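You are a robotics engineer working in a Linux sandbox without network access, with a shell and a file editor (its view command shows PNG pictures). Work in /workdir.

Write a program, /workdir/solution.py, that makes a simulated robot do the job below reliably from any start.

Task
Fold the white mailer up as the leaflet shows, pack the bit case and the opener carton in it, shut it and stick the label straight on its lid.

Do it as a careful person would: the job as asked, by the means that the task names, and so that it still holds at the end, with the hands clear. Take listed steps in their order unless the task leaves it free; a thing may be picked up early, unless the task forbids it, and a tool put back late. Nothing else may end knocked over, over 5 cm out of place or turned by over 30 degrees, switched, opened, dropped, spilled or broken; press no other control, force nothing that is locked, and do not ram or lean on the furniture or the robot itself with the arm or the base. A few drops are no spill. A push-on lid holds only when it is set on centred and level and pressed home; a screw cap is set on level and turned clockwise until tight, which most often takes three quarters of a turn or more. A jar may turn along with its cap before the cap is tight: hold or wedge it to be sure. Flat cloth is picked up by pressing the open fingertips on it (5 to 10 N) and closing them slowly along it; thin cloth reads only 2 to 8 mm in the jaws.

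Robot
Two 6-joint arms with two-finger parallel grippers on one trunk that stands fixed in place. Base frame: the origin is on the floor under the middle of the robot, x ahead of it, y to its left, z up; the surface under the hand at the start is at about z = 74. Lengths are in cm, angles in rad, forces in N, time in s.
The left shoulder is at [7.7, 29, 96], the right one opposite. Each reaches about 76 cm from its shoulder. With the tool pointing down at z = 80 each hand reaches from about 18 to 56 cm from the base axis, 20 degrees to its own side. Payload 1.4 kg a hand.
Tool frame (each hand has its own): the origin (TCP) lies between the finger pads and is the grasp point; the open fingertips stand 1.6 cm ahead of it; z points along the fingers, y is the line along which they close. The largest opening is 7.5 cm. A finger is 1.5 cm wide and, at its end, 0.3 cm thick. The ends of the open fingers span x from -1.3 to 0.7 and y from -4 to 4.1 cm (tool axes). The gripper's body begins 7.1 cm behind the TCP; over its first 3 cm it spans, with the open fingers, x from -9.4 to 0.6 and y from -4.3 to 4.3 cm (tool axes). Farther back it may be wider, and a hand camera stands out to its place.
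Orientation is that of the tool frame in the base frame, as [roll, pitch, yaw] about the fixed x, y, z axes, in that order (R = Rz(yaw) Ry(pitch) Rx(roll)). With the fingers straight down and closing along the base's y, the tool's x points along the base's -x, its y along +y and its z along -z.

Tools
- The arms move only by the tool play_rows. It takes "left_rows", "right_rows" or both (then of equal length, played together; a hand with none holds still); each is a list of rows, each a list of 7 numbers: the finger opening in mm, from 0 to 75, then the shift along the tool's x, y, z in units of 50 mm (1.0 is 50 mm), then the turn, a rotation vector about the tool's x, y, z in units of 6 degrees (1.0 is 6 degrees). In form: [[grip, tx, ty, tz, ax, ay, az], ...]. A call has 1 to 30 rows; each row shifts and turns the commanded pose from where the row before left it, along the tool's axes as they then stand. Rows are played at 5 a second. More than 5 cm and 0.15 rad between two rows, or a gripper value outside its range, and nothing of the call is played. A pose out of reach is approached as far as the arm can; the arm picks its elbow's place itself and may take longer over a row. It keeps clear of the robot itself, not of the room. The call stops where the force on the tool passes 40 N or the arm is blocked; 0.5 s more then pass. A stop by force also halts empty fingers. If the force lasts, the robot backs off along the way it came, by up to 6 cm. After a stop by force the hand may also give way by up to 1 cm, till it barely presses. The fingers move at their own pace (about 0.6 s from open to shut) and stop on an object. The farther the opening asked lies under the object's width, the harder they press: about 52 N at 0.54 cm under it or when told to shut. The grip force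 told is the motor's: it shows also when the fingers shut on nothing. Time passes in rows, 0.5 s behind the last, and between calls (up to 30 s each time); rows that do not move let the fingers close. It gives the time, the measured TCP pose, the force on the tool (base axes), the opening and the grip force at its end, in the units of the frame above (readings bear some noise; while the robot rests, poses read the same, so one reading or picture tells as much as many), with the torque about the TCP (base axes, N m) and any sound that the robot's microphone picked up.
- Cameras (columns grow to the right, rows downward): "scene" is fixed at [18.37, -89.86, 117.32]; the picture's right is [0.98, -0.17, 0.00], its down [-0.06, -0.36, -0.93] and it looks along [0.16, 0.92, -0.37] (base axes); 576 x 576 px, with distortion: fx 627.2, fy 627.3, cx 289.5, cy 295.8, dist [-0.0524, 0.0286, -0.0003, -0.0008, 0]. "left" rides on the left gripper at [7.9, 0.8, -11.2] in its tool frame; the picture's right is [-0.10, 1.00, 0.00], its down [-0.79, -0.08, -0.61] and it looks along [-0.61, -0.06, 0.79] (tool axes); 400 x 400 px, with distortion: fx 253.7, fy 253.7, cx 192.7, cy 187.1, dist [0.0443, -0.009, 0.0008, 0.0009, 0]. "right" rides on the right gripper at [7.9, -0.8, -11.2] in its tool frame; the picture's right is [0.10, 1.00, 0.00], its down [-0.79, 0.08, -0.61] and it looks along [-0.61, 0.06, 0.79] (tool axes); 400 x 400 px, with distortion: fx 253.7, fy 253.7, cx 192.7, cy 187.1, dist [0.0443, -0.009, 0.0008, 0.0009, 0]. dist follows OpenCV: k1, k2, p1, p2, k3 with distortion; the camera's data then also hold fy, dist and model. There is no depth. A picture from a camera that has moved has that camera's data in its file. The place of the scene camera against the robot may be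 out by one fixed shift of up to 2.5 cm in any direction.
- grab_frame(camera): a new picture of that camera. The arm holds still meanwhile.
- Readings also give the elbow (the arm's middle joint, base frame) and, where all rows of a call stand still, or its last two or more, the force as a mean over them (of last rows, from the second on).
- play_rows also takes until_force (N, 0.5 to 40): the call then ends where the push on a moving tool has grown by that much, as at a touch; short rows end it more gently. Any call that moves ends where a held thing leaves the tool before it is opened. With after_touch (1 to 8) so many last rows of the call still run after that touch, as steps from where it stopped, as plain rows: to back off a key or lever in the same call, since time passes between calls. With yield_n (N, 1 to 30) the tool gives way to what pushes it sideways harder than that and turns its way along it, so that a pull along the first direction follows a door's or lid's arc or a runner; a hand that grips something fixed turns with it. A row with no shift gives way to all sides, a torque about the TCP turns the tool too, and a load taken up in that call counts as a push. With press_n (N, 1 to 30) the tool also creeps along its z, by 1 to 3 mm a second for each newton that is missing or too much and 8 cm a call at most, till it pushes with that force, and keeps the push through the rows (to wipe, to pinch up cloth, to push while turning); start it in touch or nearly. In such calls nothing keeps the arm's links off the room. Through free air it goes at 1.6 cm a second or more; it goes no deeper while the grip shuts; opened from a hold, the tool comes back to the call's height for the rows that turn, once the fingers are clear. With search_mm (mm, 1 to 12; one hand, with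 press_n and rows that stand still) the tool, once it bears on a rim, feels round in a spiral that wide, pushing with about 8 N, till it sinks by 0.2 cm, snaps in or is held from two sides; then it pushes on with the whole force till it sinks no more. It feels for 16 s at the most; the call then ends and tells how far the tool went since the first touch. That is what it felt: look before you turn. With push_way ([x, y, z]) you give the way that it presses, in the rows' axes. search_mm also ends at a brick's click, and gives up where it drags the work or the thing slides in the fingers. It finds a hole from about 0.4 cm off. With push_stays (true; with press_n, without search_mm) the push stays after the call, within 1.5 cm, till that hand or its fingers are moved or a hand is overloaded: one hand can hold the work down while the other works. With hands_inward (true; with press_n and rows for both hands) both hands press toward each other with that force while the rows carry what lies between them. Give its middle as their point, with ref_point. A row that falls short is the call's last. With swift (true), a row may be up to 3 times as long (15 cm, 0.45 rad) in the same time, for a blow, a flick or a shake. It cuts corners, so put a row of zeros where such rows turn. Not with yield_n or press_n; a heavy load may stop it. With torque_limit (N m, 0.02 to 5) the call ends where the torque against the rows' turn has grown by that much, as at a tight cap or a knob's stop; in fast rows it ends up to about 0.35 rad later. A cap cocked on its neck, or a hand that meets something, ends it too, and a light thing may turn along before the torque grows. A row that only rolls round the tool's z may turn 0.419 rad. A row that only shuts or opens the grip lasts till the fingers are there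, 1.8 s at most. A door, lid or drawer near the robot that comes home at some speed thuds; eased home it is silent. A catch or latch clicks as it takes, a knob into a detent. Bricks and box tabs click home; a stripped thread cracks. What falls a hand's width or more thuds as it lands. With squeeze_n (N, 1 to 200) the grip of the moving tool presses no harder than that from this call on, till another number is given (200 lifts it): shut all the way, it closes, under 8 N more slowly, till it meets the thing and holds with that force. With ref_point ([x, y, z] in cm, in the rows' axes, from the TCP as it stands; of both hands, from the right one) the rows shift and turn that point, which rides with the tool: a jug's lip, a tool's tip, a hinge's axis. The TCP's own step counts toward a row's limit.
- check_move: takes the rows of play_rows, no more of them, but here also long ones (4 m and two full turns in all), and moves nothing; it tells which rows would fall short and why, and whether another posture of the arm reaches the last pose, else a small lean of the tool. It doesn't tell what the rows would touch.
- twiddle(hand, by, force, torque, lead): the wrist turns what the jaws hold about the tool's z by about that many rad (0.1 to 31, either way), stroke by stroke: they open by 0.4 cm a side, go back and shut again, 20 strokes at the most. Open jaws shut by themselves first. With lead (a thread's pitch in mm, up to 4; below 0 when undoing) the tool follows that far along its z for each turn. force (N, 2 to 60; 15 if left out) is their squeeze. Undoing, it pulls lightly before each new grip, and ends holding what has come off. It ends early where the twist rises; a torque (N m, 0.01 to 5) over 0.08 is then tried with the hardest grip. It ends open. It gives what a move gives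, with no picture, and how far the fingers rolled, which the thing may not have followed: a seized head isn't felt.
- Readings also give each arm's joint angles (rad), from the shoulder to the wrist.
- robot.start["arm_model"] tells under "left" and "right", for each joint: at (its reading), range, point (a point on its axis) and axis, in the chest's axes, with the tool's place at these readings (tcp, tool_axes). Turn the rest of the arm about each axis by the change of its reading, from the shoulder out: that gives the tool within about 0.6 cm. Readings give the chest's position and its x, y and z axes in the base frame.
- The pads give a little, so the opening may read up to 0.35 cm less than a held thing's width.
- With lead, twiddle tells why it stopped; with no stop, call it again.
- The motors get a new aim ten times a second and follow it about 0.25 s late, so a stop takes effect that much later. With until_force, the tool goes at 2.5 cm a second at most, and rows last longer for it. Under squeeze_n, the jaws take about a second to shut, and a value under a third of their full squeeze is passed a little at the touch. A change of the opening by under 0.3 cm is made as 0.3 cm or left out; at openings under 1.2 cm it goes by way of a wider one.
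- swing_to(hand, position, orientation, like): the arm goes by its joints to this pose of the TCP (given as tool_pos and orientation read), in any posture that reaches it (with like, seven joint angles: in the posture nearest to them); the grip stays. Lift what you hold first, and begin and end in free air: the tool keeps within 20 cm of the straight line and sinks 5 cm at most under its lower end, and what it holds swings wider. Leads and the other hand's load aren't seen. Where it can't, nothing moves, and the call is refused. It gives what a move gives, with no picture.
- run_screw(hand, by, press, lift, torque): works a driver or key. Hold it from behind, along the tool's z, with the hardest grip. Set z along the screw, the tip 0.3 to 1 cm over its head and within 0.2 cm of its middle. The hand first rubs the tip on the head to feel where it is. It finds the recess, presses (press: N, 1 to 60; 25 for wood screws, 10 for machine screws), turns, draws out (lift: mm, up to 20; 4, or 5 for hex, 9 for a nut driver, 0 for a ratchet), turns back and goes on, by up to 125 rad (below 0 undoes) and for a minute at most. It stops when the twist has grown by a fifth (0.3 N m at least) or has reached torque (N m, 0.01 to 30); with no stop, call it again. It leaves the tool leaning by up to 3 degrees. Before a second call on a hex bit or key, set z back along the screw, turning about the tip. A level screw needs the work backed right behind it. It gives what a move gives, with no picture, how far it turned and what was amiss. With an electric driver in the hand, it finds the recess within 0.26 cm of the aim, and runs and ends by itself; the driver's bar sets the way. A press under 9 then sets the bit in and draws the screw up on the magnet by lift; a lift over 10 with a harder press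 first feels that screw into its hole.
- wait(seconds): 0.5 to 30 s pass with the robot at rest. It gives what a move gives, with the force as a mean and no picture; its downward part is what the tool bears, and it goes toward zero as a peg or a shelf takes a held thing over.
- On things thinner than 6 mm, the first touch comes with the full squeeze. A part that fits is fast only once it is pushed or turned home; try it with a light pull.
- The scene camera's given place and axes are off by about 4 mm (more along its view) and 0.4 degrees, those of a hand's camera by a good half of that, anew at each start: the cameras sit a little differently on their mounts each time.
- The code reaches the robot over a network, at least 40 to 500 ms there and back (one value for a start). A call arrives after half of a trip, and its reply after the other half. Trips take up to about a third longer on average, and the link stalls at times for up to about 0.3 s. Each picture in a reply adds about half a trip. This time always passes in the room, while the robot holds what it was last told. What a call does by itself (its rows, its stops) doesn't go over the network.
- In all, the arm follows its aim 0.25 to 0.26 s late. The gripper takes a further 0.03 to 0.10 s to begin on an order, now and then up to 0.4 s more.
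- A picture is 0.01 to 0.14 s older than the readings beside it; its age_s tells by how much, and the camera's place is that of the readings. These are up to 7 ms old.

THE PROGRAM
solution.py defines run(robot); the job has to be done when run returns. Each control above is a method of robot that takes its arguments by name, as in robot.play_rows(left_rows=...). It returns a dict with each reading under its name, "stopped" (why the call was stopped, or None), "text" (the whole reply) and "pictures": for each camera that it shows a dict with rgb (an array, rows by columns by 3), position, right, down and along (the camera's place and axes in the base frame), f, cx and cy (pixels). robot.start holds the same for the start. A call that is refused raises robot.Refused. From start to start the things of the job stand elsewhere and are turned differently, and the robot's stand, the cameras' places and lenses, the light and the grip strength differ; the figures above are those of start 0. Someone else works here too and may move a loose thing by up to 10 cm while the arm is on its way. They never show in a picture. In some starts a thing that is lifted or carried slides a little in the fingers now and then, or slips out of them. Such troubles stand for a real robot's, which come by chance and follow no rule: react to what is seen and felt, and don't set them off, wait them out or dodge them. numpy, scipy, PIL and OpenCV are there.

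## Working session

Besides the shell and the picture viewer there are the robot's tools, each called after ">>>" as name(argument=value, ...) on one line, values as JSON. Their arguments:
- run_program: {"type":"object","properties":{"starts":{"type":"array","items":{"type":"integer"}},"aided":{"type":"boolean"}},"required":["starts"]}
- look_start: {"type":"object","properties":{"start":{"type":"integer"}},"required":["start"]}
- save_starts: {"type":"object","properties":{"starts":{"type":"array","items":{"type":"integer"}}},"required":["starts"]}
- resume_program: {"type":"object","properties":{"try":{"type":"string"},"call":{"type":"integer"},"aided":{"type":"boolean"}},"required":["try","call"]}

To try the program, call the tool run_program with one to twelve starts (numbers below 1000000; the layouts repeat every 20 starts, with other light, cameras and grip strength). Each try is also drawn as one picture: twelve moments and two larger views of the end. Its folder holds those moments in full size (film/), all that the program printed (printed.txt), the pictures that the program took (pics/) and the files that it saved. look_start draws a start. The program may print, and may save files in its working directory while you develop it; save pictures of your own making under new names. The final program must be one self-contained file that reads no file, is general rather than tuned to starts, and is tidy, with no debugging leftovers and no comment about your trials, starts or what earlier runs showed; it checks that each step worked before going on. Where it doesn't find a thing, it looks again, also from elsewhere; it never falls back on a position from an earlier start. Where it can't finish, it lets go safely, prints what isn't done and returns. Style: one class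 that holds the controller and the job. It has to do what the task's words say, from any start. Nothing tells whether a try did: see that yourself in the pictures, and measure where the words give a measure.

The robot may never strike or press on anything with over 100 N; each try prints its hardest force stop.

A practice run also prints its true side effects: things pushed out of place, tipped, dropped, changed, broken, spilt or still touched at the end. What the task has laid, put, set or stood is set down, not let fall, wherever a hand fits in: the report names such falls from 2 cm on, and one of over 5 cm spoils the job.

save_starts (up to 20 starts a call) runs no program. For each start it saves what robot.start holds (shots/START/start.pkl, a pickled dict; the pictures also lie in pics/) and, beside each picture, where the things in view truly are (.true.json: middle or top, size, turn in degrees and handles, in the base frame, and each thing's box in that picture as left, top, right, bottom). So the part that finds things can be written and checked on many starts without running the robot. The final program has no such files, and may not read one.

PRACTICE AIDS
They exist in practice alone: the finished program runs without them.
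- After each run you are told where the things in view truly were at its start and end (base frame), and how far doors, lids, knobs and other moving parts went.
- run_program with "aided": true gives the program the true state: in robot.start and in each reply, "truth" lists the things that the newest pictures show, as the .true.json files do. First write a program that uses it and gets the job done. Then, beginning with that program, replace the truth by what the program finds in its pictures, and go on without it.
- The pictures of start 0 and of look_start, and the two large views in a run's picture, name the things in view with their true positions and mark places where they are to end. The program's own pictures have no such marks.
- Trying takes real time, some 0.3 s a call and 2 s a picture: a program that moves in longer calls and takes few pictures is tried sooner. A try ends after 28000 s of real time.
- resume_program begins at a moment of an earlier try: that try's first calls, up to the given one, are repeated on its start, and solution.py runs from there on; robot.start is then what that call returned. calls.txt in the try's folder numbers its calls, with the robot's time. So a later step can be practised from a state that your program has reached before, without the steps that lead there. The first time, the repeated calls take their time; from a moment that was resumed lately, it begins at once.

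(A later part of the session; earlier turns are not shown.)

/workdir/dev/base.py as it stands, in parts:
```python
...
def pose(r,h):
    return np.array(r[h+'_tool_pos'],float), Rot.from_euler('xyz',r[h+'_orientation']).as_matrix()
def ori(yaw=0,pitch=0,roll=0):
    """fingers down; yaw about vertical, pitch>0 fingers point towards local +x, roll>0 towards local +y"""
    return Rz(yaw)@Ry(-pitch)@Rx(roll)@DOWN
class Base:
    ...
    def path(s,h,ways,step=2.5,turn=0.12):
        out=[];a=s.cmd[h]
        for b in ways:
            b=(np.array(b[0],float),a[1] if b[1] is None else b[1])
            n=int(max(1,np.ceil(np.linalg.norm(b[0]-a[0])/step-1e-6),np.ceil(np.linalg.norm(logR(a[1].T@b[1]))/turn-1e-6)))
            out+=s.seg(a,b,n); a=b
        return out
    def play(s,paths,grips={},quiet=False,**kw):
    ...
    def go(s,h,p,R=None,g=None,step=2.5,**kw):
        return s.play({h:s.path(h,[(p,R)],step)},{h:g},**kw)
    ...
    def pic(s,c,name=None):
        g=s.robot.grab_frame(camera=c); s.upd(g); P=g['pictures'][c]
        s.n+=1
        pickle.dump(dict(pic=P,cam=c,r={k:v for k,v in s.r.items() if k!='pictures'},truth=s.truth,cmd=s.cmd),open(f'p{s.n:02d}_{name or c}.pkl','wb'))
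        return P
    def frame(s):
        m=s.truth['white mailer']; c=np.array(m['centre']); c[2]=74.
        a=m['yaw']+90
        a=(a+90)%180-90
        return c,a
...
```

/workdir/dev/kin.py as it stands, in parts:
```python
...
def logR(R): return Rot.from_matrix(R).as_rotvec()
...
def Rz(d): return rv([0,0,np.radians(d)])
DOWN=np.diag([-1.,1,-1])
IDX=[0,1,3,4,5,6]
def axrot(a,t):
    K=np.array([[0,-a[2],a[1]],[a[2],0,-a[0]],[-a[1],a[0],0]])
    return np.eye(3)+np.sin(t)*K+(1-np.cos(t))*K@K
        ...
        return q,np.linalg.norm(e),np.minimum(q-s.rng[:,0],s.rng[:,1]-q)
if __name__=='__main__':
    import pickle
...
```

```bash
cd /workdir; cut -c1-150 runs/003_start0/printed.txt | head -56; cat > dev/show.py <<'EOF'
import sys,glob,pickle,cv2,numpy as np
def load(f):
    if f.endswith('.pkl'):
        d=pickle.load(open(f,'rb')); im=d['pic']['rgb'][:,:,::-1].copy(); hand=d['cam']!='scene'
    else: im=cv2.imread(f); hand=('left' in f or 'right' in f)
    if hand: im=cv2.rotate(im,cv2.ROTATE_180)
    return im
def sheet(fs,out,cols=3,size=500,gain=1.0):
    ims=[]
    for f in fs:
        im=load(f)
        if gain!=1: im=(255*(im/255.)**(1/gain)).astype(np.uint8)
        im=cv2.resize(im,(size,int(size*im.shape[0]/im.shape[1])),interpolation=cv2.INTER_CUBIC if size>im.shape[1] else cv2.INTER_AREA)
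        cv2.putText(im,f.split('/')[-1].rsplit('.',1)[0],(3,14),0,0.5,(0,255,255),1); ims.append(im)
    while len(ims)%cols: ims.append(np.zeros_like(ims[0]))
    cv2.imwrite(out,np.vstack([np.hstack(ims[i:i+cols]) for i in range(0,len(ims),cols)]))
if __name__=='__main__':
    cols,size,gain=int(sys.argv[1]),int(sys.argv[2]),float(sys.argv[3])
    sheet(sys.argv[4:],'/workdir/tmp/a.png',cols,size,gain)
EOF
python3 dev/show.py 3 560 1.3 runs/003_start0/p0[789]*.pkl runs/003_start0/p1*.pkl
```

```text
[2.4] left cmd [30. 34. 92.] err [-0.2  -0.06  0.1 ] rot [0.2 0.2 0.2] F [-0.4, -0.1, 0.7] open 7.5  
[3.8] right cmd [33.15 -2.77 98.  ] err [0.28 0.56 0.01] rot [ 1.  -0.8 -0.2] F [0.2, -0.9, -0.5] open 7.5  
[5.1] right cmd [48.95 -0.27 98.  ] err [-12.84  -1.33  -0.23] rot [ 1.1  4.5 -0.1] F [-4.8, -4.8, -4.2] open 7.5  ['right hand out of reach, approach
[7.4] right cmd [ 36.02 -14.47  88.  ] err [-1.18 -1.19  0.44] rot [-1.8  2.4  0.1] F [3.6, 3.2, 0.8] open 7.5  
[10.3] right cmd [32.57  7.26 88.  ] err [-1.09 -1.28  0.04] rot [-1.9  1.6  0.5] F [-5.7, -7.1, -1.4] open 7.5  
[12.0] right cmd [48.95 -0.27 88.  ] err [-9.58  4.74 -0.67] rot [ 1.3 -1.7 -0.2] F [3.1, 2.5, -0.9] open 7.5  ['right hand out of reach, approached a
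[14.1] right cmd [27.22 -3.71 88.  ] err [-1.25 -1.51  1.67] rot [-3.6  3.9  0.8] F [4.0, 3.8, 0.4] open 7.5  
[18.0] right cmd [60.98 11.4  99.  ] err [-6.85 -3.26 -2.6 ] rot [-4.1 14.3  0.8] F [-4.2, -3.0, 0.0] open 7.5  ['right hand out of reach, approached 
[19.9] right cmd [62.13  0.46 99.  ] err [-0.19 -0.52 -0.53] rot [-0.5  0.5 -0.4] F [6.3, 4.8, 0.9] open 7.5  
[22.0] right cmd [ 63.49 -12.47  99.  ] err [-0.1  -0.45 -0.39] rot [-0.4  0.8 -0.3] F [5.9, 2.5, 0.4] open 7.5  
[23.9] right cmd [ 56.53 -13.2   94.  ] err [-0.29 -0.4  -0.45] rot [-0.7  0.7  0.3] F [5.1, 2.0, -0.6] open 7.5  
[25.2] right cmd [ 58.52 -12.99  89.  ] err [-0.3  -0.47 -0.33] rot [-0.5  0.5 -0.2] F [-4.8, -1.7, 1.6] open 7.5  
[27.3] right cmd [57.16 -0.07 89.  ] err [ 0.06 -0.29 -0.04] rot [-0.2 -0.   0.4] F [-4.8, -4.2, 0.7] open 7.5  
[29.2] right cmd [56.01 10.87 89.  ] err [ 0.01 -0.18 -0.15] rot [-0.2 -0.   0.4] F [-5.5, -5.9, 1.1] open 7.5  
[32.9] right cmd [ 40. -20.  92.] err [-0.1  -0.54 -0.09] rot [-0.6  0.  -0.3] F [-6.2, -1.4, -1.0] open 7.5  
[35.0] left cmd [40. 40. 80.] err [-0.12  0.01  0.  ] rot [0.2 0.1 0.2] F [-4.9, -1.3, 0.6] open 0.0  
[35.9] left cmd [40.2 40.  80. ] err [-0.01  0.04  0.03] rot [ 0.3 -0.1  0.2] F [-3.7, -1.0, 1.3] open 0.0  
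[36.8] left cmd [40.4 40.  80. ] err [0.01 0.05 0.03] rot [ 0.3 -0.2  0.1] F [-3.3, -0.7, 0.7] open 0.0  
[37.6] left cmd [40.6 40.  80. ] err [0.02 0.04 0.03] rot [ 0.3 -0.1  0. ] F [-4.8, -1.0, 1.0] open 0.0  
[38.5] left cmd [40.8 40.  80. ] err [0.04 0.05 0.06] rot [ 0.3 -0.1 -0.1] F [-4.6, -1.3, 0.5] open 0.0  
[39.4] left cmd [41. 40. 80.] err [0.08 0.07 0.09] rot [ 0.3 -0.2 -0.1] F [-4.5, -1.5, 0.9] open 0.0  
[40.3] left cmd [41.2 40.  80. ] err [0.05 0.03 0.02] rot [ 0.3 -0.2 -0.2] F [-3.4, -1.1, 0.7] open 0.0  
[41.1] left cmd [41. 40. 80.] err [-0.02  0.03 -0.05] rot [ 0.2  0.1 -0.1] F [5.1, 2.1, -0.9] open 0.0  
[42.0] left cmd [40.8 40.  80. ] err [-0.    0.06 -0.06] rot [ 0.2  0.2 -0.1] F [3.8, 0.0, -1.1] open 0.0  
[42.9] left cmd [40.6 40.  80. ] err [-0.06  0.01 -0.01] rot [ 0.2  0.4 -0. ] F [5.1, 2.3, -0.6] open 0.0  
[43.8] left cmd [40.4 40.  80. ] err [-0.08  0.   -0.1 ] rot [0.1 0.3 0.1] F [3.6, 0.5, -1.2] open 0.0  
[44.7] left cmd [40.2 40.  80. ] err [-0.14 -0.01 -0.1 ] rot [0.1 0.3 0.1] F [3.4, 0.2, -0.1] open 0.0  
[45.5] left cmd [40. 40. 80.] err [-0.16  0.03 -0.03] rot [0.2 0.2 0.2] F [3.6, 1.1, -2.5] open 0.0  
[46.5] left cmd [40.  40.2 80. ] err [-0.2  -0.06 -0.06] rot [0.2 0.2 0.2] F [-1.2, -0.1, -1.1] open 0.0  
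[47.3] left cmd [40.  40.4 80. ] err [ 0.   -0.04  0.06] rot [ 0.2 -0.1  0.2] F [-2.6, -1.9, 1.2] open 0.0  
[48.2] left cmd [40.  40.6 80. ] err [0.02 0.05 0.02] rot [ 0.3 -0.2  0.3] F [-4.4, -1.9, 1.3] open 0.0  
[49.1] left cmd [40.  40.8 80. ] err [0.06 0.02 0.01] rot [ 0.3 -0.2  0.3] F [-3.3, 0.0, 0.5] open 0.0  
[49.9] left cmd [40.  40.6 80. ] err [0.07 0.12 0.04] rot [ 0.3 -0.2  0.1] F [4.1, 1.6, -0.2] open 0.0  
[50.8] left cmd [40.  40.4 80. ] err [-0.06  0.12 -0.08] rot [ 0.2 -0.  -0.1] F [4.1, 1.3, -0.2] open 0.0  
[51.7] left cmd [40.  40.2 80. ] err [-0.03  0.08 -0.07] rot [ 0.2  0.1 -0.2] F [4.6, 1.5, -1.5] open 0.0  
[52.7] left cmd [40. 40. 80.] err [-0.08  0.07 -0.04] rot [ 0.2  0.1 -0.2] F [4.4, 2.8, -1.7] open 0.0  
[53.8] left cmd [40. 40. 77.] err [-0.03 -0.04  0.14] rot [ 0.2 -0.1 -0.3] F [-1.0, 0.5, 1.6] open 0.0  
[54.7] left cmd [40.  40.  76.7] err [-0.05 -0.05  0.13] rot [ 0.2 -0.1 -0.3] F [-0.3, 1.4, 0.9] open 0.0  
[55.5] left cmd [40.  40.  76.4] err [-0.05 -0.05  0.08] rot [ 0.2 -0.  -0.1] F [-2.8, -0.7, 1.1] open 0.0  
[56.4] left cmd [40.  40.  76.1] err [-0.04  0.02  0.16] rot [ 0.2 -0.1 -0.1] F [-0.3, -0.7, 0.5] open 0.0  
[57.3] left cmd [40.  40.  75.8] err [-0.05  0.01  0.11] rot [ 0.2 -0.1 -0.1] F [-0.5, -0.2, 1.3] open 0.0  
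[58.1] left cmd [40.  40.  75.5] err [-0.05  0.03  0.06] rot [ 0.2 -0.  -0.1] F [-2.2, -0.4, 0.8] open 0.0  
[59.0] left cmd [40.  40.  75.2] err [-0.06  0.04  0.25] rot [ 0.2  0.1 -0.1] F [-3.9, -0.7, 6.2] open 0.0  
[59.9] left cmd [40.  40.  74.9] err [-0.08  0.03  0.51] rot [ 0.2  0.1 -0.2] F [1.6, 0.0, 9.4] open 0.0  
[60.8] left cmd [40.  40.  74.6] err [-0.11  0.03  0.74] rot [ 0.2  0.3 -0.1] F [-2.6, 0.0, 15.6] open 0.0  
[61.7] left cmd [40.  40.  74.3] err [-0.14  0.06  0.99] rot [ 0.1  0.4 -0.1] F [-0.7, -0.3, 19.9] open 0.0  
[62.5] left cmd [40.  40.  74.3] err [-0.14  0.06  0.99] rot [ 0.2  0.4 -0.1] F [-0.1, -1.1, 20.9] open 0.0  
[63.4] left cmd [40.  40.  74.3] err [-0.14  0.06  0.99] rot [ 0.2  0.4 -0.1] F [-0.9, -0.8, 21.7] open 0.0  
[64.3] left cmd [40.  40.  74.6] err [-0.13  0.08  0.74] rot [ 0.2  0.3 -0.1] F [2.5, 0.2, 17.4] open 0.0  
[65.2] left cmd [40.  40.  74.9] err [-0.08  0.04  0.51] rot [ 0.2  0.2 -0.2] F [1.6, 1.0, 10.5] open 0.0  
[66.1] left cmd [40.  40.  75.2] err [-0.06  0.06  0.27] rot [ 0.2  0.2 -0.1] F [2.1, 0.7, 6.0] open 0.0  
[66.9] left cmd [40.  40.  75.5] err [-0.04  0.01  0.02] rot [ 0.2  0.2 -0.2] F [0.3, 0.7, 1.0] open 0.0  
[67.8] left cmd [40.  40.  75.8] err [-0.03  0.05 -0.14] rot [ 0.2  0.1 -0.1] F [2.0, 0.2, -2.9] open 0.0  
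[68.7] left cmd [40.  40.  76.1] err [ 0.    0.07 -0.15] rot [ 0.3 -0.  -0.1] F [0.6, -0.1, -3.1] open 0.0  
[69.5] left cmd [40.  40.  76.4] err [-0.07  0.14 -0.06] rot [ 0.3 -0.  -0. ] F [2.5, 0.2, -2.4] open 0.0  
[70.4] left cmd [40.  40.  76.7] err [-0.02  0.1  -0.01] rot [ 0.3 -0.1 -0.1] F [3.5, 0.7, -2.1] open 0.0  
```

View /workdir/tmp/a.png

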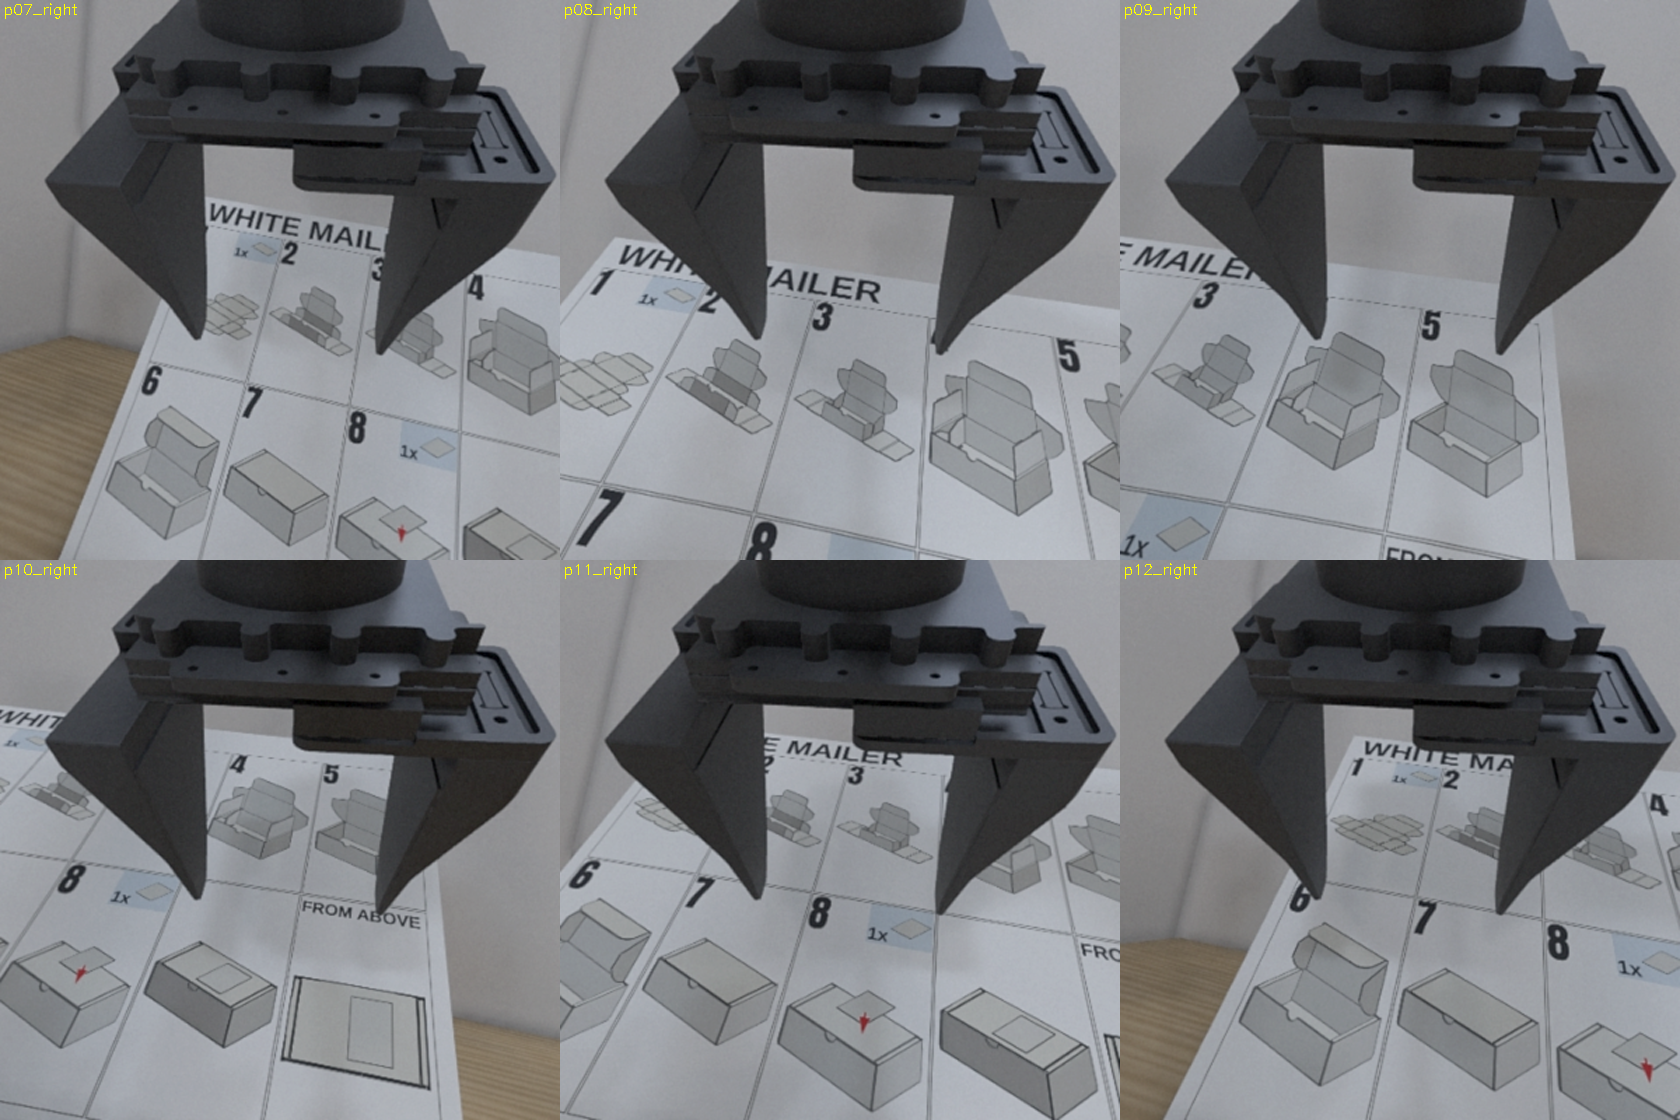

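```bash
cd /workdir; cat > dev/vis.py <<'EOF'
import numpy as np,cv2
from kin import *
def camK(P): return np.array([[P['f'],0,P['cx']],[0,P.get('fy',P['f']),P['cy']],[0,0,1.]])
def camR(P):
    u,_,v=np.linalg.svd(np.array([P['right'],P['down'],P['along']]).T); return u@v
def proj(P,X,R=None,t=None):
    R=camR(P) if R is None else R; t=np.array(P['position']) if t is None else t
    Y=(np.asarray(X,float)-t)@R
    x,y=Y[...,0]/Y[...,2],Y[...,1]/Y[...,2]; r2=x*x+y*y
    k1,k2,p1,p2,k3=P.get('dist',[0]*5); d=1+k1*r2+k2*r2*r2+k3*r2**3
    return np.stack([P['f']*(x*d+2*p1*x*y+p2*(r2+2*x*x))+P['cx'],P.get('fy',P['f'])*(y*d+p1*(r2+2*y*y)+2*p2*x*y)+P['cy']],-1)
def ray(P,uv,R=None):
    R=camR(P) if R is None else R
    n=cv2.undistortPoints(np.asarray(uv,float).reshape(-1,1,2),camK(P),np.array(P.get('dist',[0.]*5),float)).reshape(-1,2)
    return np.c_[n,np.ones(len(n))]@R.T
def ortho(P,c,a,xr,yr,z=0.25,s=20,R=None,t=None):
    xs=np.arange(xr[1],xr[0],-1/s); ys=np.arange(yr[1],yr[0],-1/s)
    X,Y=np.meshgrid(xs,ys,indexing='ij')
    W=np.stack([X,Y,np.full_like(X,z)],-1)@Rz(a).T+c
    uv=proj(P,W,R,t).astype(np.float32)
    return cv2.remap(P['rgb'],uv[...,0],uv[...,1],cv2.INTER_CUBIC)
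EOF
python3 - <<'EOF'
import sys; sys.path.insert(0,'/workdir/dev')
from vis import *
import pickle,glob
ims=[]
for f in sorted(glob.glob('/workdir/runs/003_start0/p0[1-6]*.pkl')):
    P=pickle.load(open(f,'rb'))['pic']
    im=ortho(P,np.array([29.2,-3.4,74]),8.6,(-14,30),(-25,25),s=12)[:,:,::-1].copy()
    for x in (-5.4,5.4,11.72,22.2,-11.6): cv2.line(im,(0,int((30-x)*12)),(600,int((30-x)*12)),(0,0,255),1)
    for y in (-9.33,9.33,-22.5,22.5): cv2.line(im,(int((25-y)*12),0),(int((25-y)*12),600),(0,0,255),1)
    ims.append(im)
cv2.imwrite('/workdir/tmp/a.png',np.vstack([np.hstack(ims[:3]),np.hstack(ims[3:])]))
EOF
```

```text
(no output)
```

View /workdir/tmp/a.png

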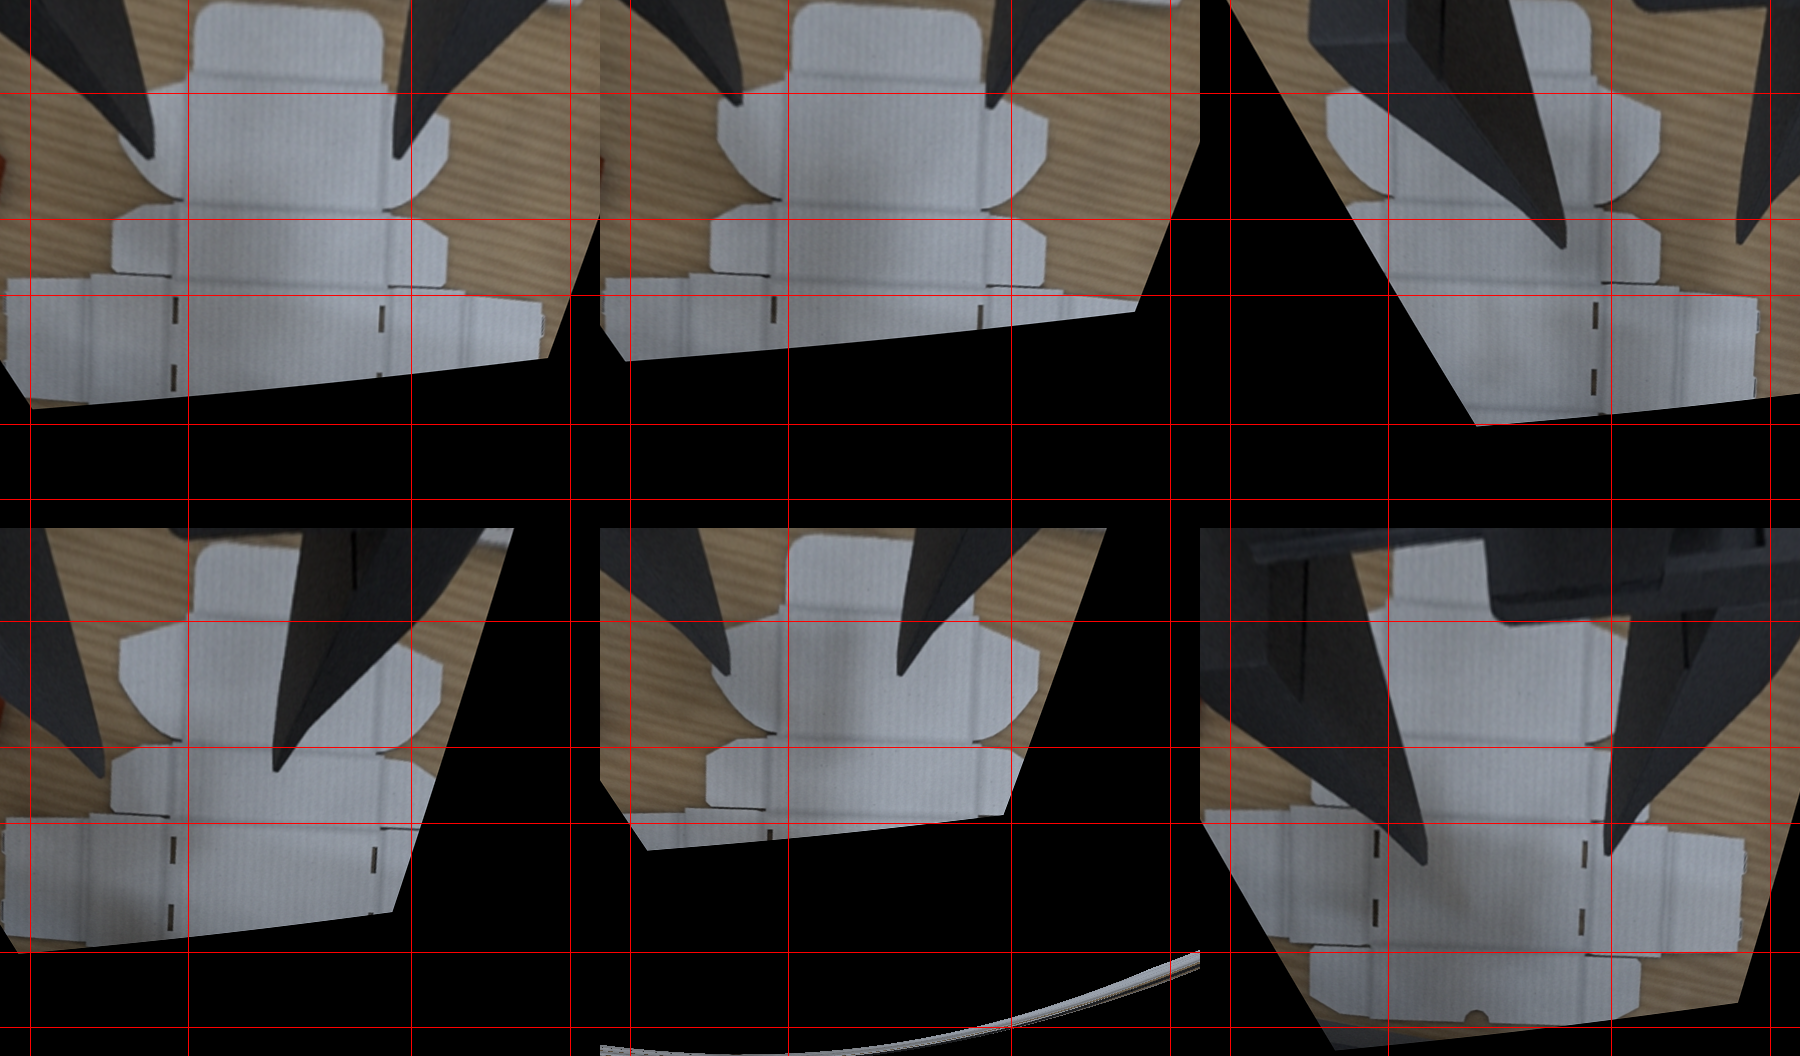

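```bash
cd /workdir; cat > dev/tmpl.py <<'EOF'
import numpy as np,cv2
from vis import *
from scipy.optimize import least_squares
from scipy.ndimage import map_coordinates
HALF=[(-11.6,1.1),(-11.6,9.0),(-11.55,11.2),(-10.2,13.7),(-5.9,13.7),(-5.65,13.4),None,
(-5.35,13.9),(-5.35,15.6),None,(-5.1,16.0),(-5.1,22.3),(5.1,22.3),(5.1,16.0),None,(5.35,15.6),(5.35,13.9),None,
(5.9,13.7),(10.2,13.7),(11.6,11.2),None,(12.3,9.9),(13.5,11.5),(16.5,13.5),(19.5,13.5),(21.7,8.5),None,(22.6,7.85),(26,7.85),(27.9,6),(27.9,0)]
def samples(half,step=0.5):
    P=[];N=[]
    for a,b in zip(half[:-1],half[1:]):
        if a is None or b is None: continue
        a=np.array(a);b=np.array(b);L=np.linalg.norm(b-a);t=(b-a)/L;n=np.array([-t[1],t[0]])
        k=int(L/step)
        for u in (np.arange(k)+.5)/max(k,1):
            for m in (1,-1):
                P.append((a+(b-a)*u)*[1,m]);N.append(n*[1,m])
    return np.array(P),np.array(N)
def white(rgb):
    f=rgb.astype(np.float32)
    return f[...,2]
def fit(P,c,a,pts,nrm,R=None,t=None,ranges=(25,15,8,4,3,2),dbg=False):
    R=camR(P) if R is None else R; t=np.array(P['position'],float) if t is None else t
    img=cv2.GaussianBlur(white(P['rgb']),(0,0),0.7); f=P['rgb'].astype(np.float32)
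    W=np.c_[pts,np.full(len(pts),0.25)]@Rz(a).T+c; Wn=np.c_[pts+0.05*nrm,np.full(len(pts),0.25)]@Rz(a).T+c
    Wt=np.c_[pts+0.05*nrm[:,::-1]*[1,-1],np.full(len(pts),0.25)]@Rz(a).T+c
    for rg in ranges:
        uv=proj(P,W,R,t); tt=proj(P,Wt,R,t)-uv; tt/=np.linalg.norm(tt,axis=1)[:,None]; n=tt[:,::-1]*[1,-1]; n*=np.sign(((proj(P,Wn,R,t)-uv)*n).sum(1))[:,None]
        d=np.arange(-rg-3,rg+3.01,0.25); S=uv[:,None]+d[None,:,None]*n[:,None]
        g=lambda im: map_coordinates(im,[S[...,1],S[...,0]],order=1,cval=np.nan)
        v=g(img); red=g(f[...,0])
        gr=v[:,8:-16]-v[:,16:-8]
        out=(red-v)[:,24:]/(red[:,24:]+1); ins=(red-v)[:,:-24]/(red[:,:-24]+1)
        gr=np.where((out>0.15)&(ins<0.1)&(v[:,:-24]>70),gr,0); gr=np.nan_to_num(gr)
        k=gr.argmax(1); ok=(gr.max(1)>15)&(k>0)&(k<gr.shape[1]-1)&(((W-t)@R)[:,2]>3)&(np.abs(uv-200).max(1)<198)
        e=uv+d[12:-12][k][:,None]*n
        def res(x): return ((proj(P,W[ok],rv(x[3:])@R,t+x[:3])-e[ok])*n[ok]).sum(1)
        s=least_squares(lambda x:np.r_[res(x),x[:3]*0.2,x[3:]*6],np.zeros(6),loss='cauchy',f_scale=max(0.4,rg/5))
        R=rv(s.x[3:])@R;t=t+s.x[:3]
    r=res(np.zeros(6))
    return R,t,ok,r
EOF
python3 - <<'EOF'
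import sys; sys.path.insert(0,'/workdir/dev')
from tmpl import *
import pickle,glob
np.set_printoptions(suppress=True,precision=2)
pts,nrm=samples(HALF)
c=np.array([29.2,-3.4,74]);a=8.6
acc=[]
for f in sorted(glob.glob('/workdir/runs/003_start0/p0[1-6]*.pkl')):
    P=pickle.load(open(f,'rb'))['pic']
    R,t,ok,r=fit(P,c,a,pts,nrm,t=np.array(P['position'])+[-1,-1.8,0])
    print(t-P['position'],np.degrees(logR(R@camR(P).T)),ok.sum(),np.median(np.abs(r)))
    im=ortho(P,c,a,(-13,29),(-24,24),s=30,R=R,t=t).astype(np.float32)
    im[im.max(2)<62]=np.nan
    acc.append(im)
m=np.nan_to_num(np.nanmedian(acc,0)); im=np.clip(m*1.4,0,255).astype(np.uint8)[:,:,::-1].copy()
for x in range(-12,29,2):
    cv2.putText(im,str(x),(0,(29-x)*30+4),0,0.4,(0,255,255),1)
    for y in range(-22,24,2): cv2.circle(im,((24-y)*30,(29-x)*30),1,(0,0,255),-1)
for y in range(-22,24,2): cv2.putText(im,str(y),((24-y)*30-8,12),0,0.4,(0,255,255),1)
for p in pts: cv2.circle(im,(int((24-p[1])*30),int((29-p[0])*30)),1,(0,255,0),-1)
cv2.imwrite('/workdir/tmp/a.png',im)
EOF
```

```text
[ 0.78 -1.82  0.36] [-0.96  1.96  2.72] 159 0.501408736822652
[ 0.46 -1.2   0.12] [-1.67  1.57  2.26] 150 0.47005263381891416
[ 0.84 -0.26  1.1 ] [-1.6   3.18  1.78] 109 0.5109249817637458
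[ 1.04 -1.89  0.61] [-1.62  1.97  2.95] 124 0.4503410185652557
[ 0.4  -1.65  0.06] [-2.09  1.65  1.95] 89 0.4595983838809306
[ 0.32 -0.84  0.26] [-2.43  0.73  1.92] 118 0.38102966082352974<stdin>:15: RuntimeWarning: All-NaN slice encountered
```

View /workdir/tmp/a.png

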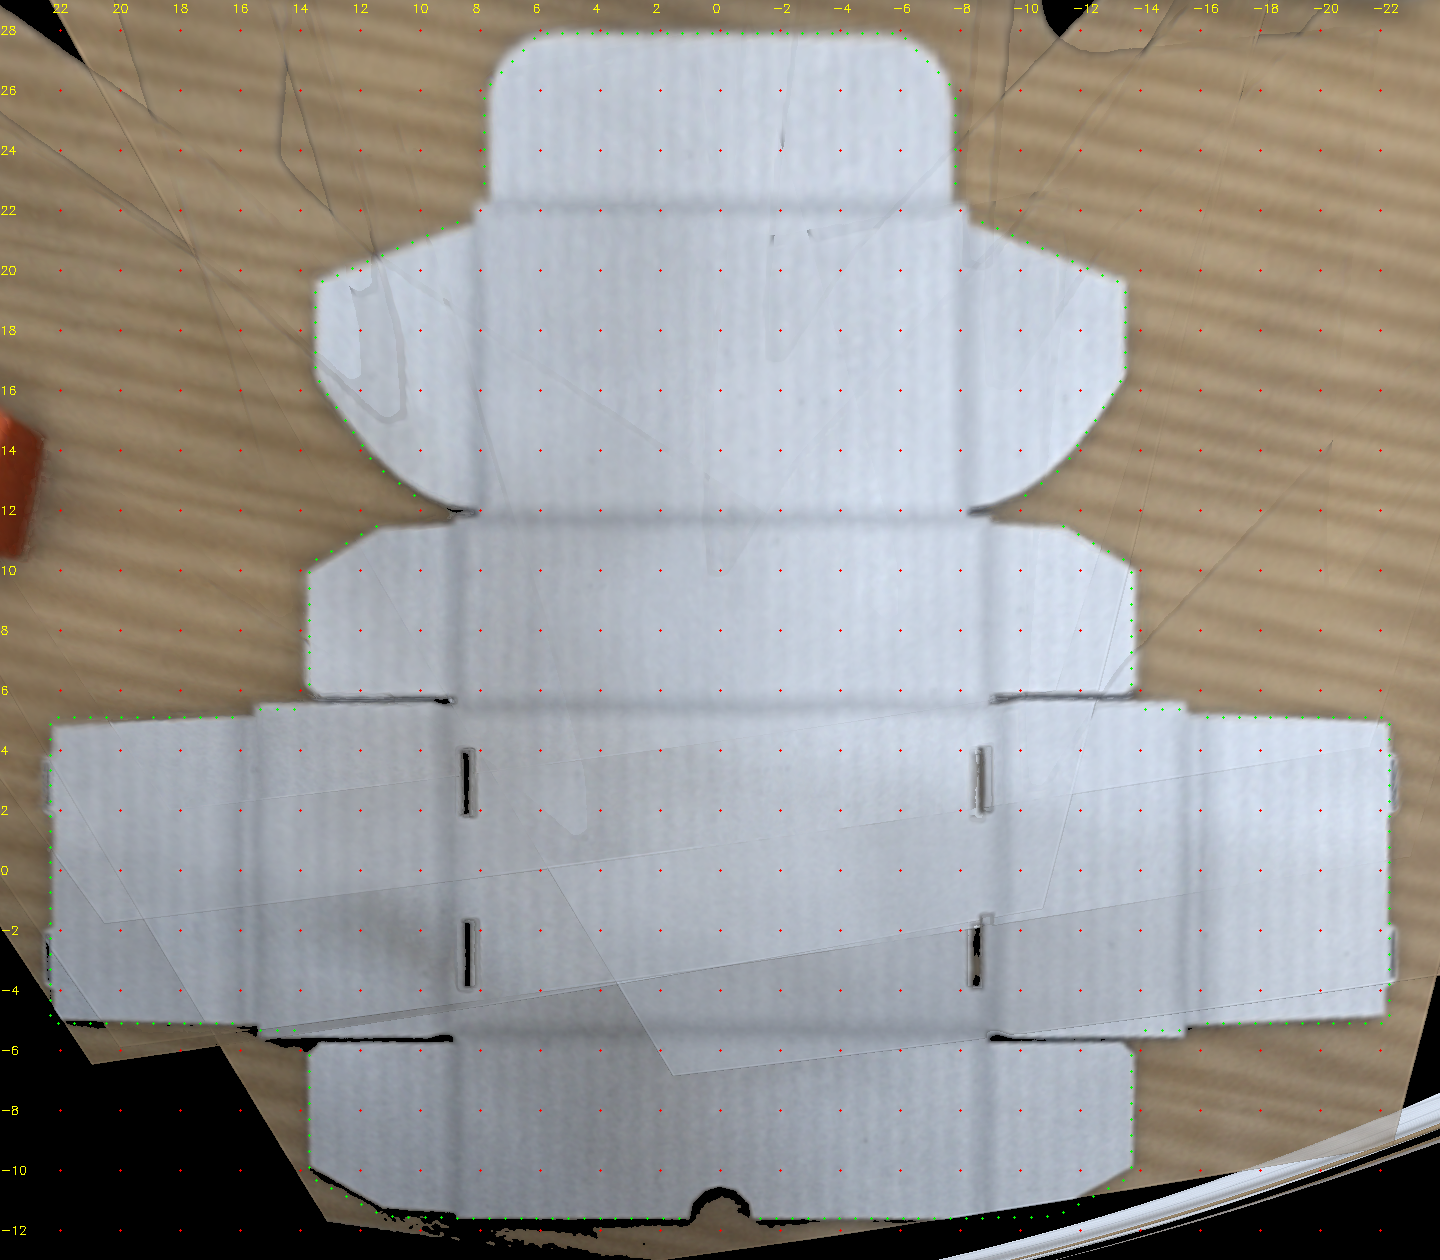

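```bash
cd /workdir; cat >> dev/kin.py <<'EOF'
SG={'left':1,'right':-1}
LIM=np.array([[-2.583,3.019],[-1.536,2.059],[0.035,3.054],[-1.536,1.536],[0.035,3.107],[-2.059,2.059]])
EX,EY,EZ=np.eye(3)
def afk(h,q,full=False):
    s=SG[h]; B=np.array([6,30.*s,96]); R1=axrot(EZ,-s*q[0]); S=B+R1@[2.,0,0]
    R2=R1@axrot(EY,q[1]); E=S+R2@[0,0,26.4]
    R3=R2@axrot(EY,q[2]-np.pi/2); F=E+R3@[24.5,0,6.]
    R4=R3@axrot(EY,q[3]-np.pi/2); W=F+R4@[0,0,-7.4]
    R5=R4@axrot(EX,s*(q[4]-np.pi/2)); R=R5@axrot(EZ,s*q[5])@DOWN
    p=W+R@[4.405,0,16.63]
    if full: return p,R,np.array([B,S,E,F,W,W]),np.array([-s*EZ,R1[:,1],R1[:,1],R1[:,1],s*R4[:,0],s*R5[:,2]])
    return p,R
def aik(h,p,R):
    s=SG[h]; W=p-R@[4.405,0,16.63]-[6,30.*s,96]; th=np.arctan2(W[1],W[0])
    M=axrot(EZ,-th)@R@DOWN
    psi=np.arctan2(M[0,2],M[2,2]); a5=np.arcsin(np.clip(-M[1,2],-1,1)); a6=np.arctan2(M[1,0],M[1,1])
    r=np.hypot(W[0],W[1])-2+7.4*np.sin(psi); z=W[2]+7.4*np.cos(psi)
    L2=np.hypot(24.5,6); d=np.hypot(r,z); c=(d*d-26.4**2-L2*L2)/(2*26.4*L2)
    b=np.arccos(np.clip(c,-1,1))
    q2=np.arctan2(r,z)-np.arctan2(L2*np.sin(b),26.4+L2*np.cos(b))
    q3=b-np.arctan2(24.5,6)+np.pi/2
    q=np.array([-s*th,q2,q3,psi-q2-q3+np.pi,s*a5+np.pi/2,s*a6])
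    m=min(np.minimum(q-LIM[:,0],LIM[:,1]-q).min(),b-0.25 if c<1 else -0.25-(c-1))
    return q,m
EOF
sed -i '/^if __name__/,/print(a.fk/d' dev/kin.py
python3 - <<'EOF'
import sys; sys.path.insert(0,'/workdir/dev')
from base import *
import glob
for f in sorted(glob.glob('/workdir/runs/003_start0/p0[1-9]*.pkl')):
    r=pickle.load(open(f,'rb'))['r']
    for h in H:
        q=np.array(r[h+'_joint angles'])[IDX]; p,R=afk(h,q); p0,R0=pose(r,h)
        print(p-p0,np.degrees(logR(R@R0.T)),aik(h,p0,R0)[0]-q,aik(h,p0,R0)[1].round(2))
EOF
cat > solution.py <<'EOF'
import sys; sys.path.insert(0,'/workdir/dev')
from base import *
def run(robot):
    b=Base(robot)
    for h in H: b.cmd[h]=(b.cmd[h][0],ori(0))
    c,a=b.frame(); B=lambda x,y,z: c+Rz(a)@np.array([x,y,z])
    rng=np.random.default_rng(1)
    park=lambda h:([26,SG[h]*42,95],ori(0))
    b.play({h:b.path(h,[park(h)]) for h in H})
    b.pic('scene')
    for h in H:
        n=0
        while n<26:
            p=B(rng.uniform(-6,20),rng.uniform(-16,16),rng.uniform(7,22)); R=ori(a+rng.uniform(-100,100),rng.uniform(-25,30),rng.uniform(-35,35))
            if p[0]<27: continue
            cam=p+R@[7.9,0,-11.2]; look=R@[-0.3,0,0.95]; hit=cam+look*(74-cam[2])/look[2]; hb=Rz(-a)@(hit-c)
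            if abs(hb[1])>8 or not -3<hb[0]<14 or cam[0]<18 or cam[2]<86: continue
            path=b.path(h,[(p,R)])
            if min(aik(h,*w)[1] for w in path)<0.06 or min((w[0]+w[1]@[7.9,0,-11.2])[0] for w in path)<16: continue
            b.play({h:path}); b.pic(h); n+=1
        b.go(h,B(8,SG[h]*8,16),ori(a))
        b.go(h,*park(h))
EOF
```

```text
[ 0.   -0.02  0.  ] [-0.05  0.05  0.02] [-0. -0.  0. -0.  0. -0.] 0.45
[ 0.04 -0.02 -0.01] [ 0.   -0.05  0.02] [ 0.  0. -0.  0. -0.  0.] 0.04
[ 0.   -0.01  0.01] [-0.05  0.05  0.02] [ 0. -0.  0. -0.  0. -0.] 0.45
[0.03 0.   0.03] [ 0.02 -0.03  0.01] [ 0. -0.  0. -0. -0.  0.] 0.05
[ 0.02 -0.03  0.  ] [-0.05 -0.07  0.02] [-0.  0.  0.  0.  0. -0.] 0.45
[-0.01  0.03  0.03] [ 0.09 -0.05  0.  ] [-0.  0. -0.  0.  0. -0.] 0.46
[ 0.03 -0.03  0.  ] [-0.05 -0.07  0.02] [-0. -0.  0.  0.  0. -0.] 0.45
[0.03 0.05 0.01] [ 0.09 -0.03 -0.06] [ 0. -0.  0.  0.  0. -0.] 0.16
[ 0.03 -0.03  0.01] [-0.05 -0.07  0.02] [-0. -0.  0.  0.  0. -0.] 0.45
[ 0.02 -0.05 -0.02] [ 0.01  0.06 -0.05] [ 0.  0. -0.  0.  0.  0.] 0.04
[-0.03 -0.04 -0.03] [-0.07  0.04  0.02] [-0. -0. -0.  0.  0. -0.] 0.45
[-0.03 -0.02  0.02] [ 0.01 -0.03  0.07] [-0.  0. -0.  0. -0.  0.] 0.38
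[-0.02 -0.04 -0.02] [0.05 0.05 0.02] [-0. -0. -0.  0. -0. -0.] 0.45
[ 0.03 -0.03  0.05] [ 0.05 -0.11 -0.  ] [ 0.    0.01 -0.03  0.02 -0.    0.  ] -0.18
[-0.02 -0.04 -0.02] [0.05 0.05 0.02] [-0. -0. -0.  0. -0. -0.] 0.45
[ 0.01  0.01 -0.03] [-0.01  0.09 -0.03] [-0. -0.  0. -0. -0. -0.] 0.56
[-0.02 -0.04 -0.02] [0.05 0.05 0.02] [-0. -0. -0.  0. -0. -0.] 0.45
[ 0.01 -0.01 -0.01] [-0.03 -0.08 -0.06] [-0.  0. -0.  0. -0.  0.] 0.9
```

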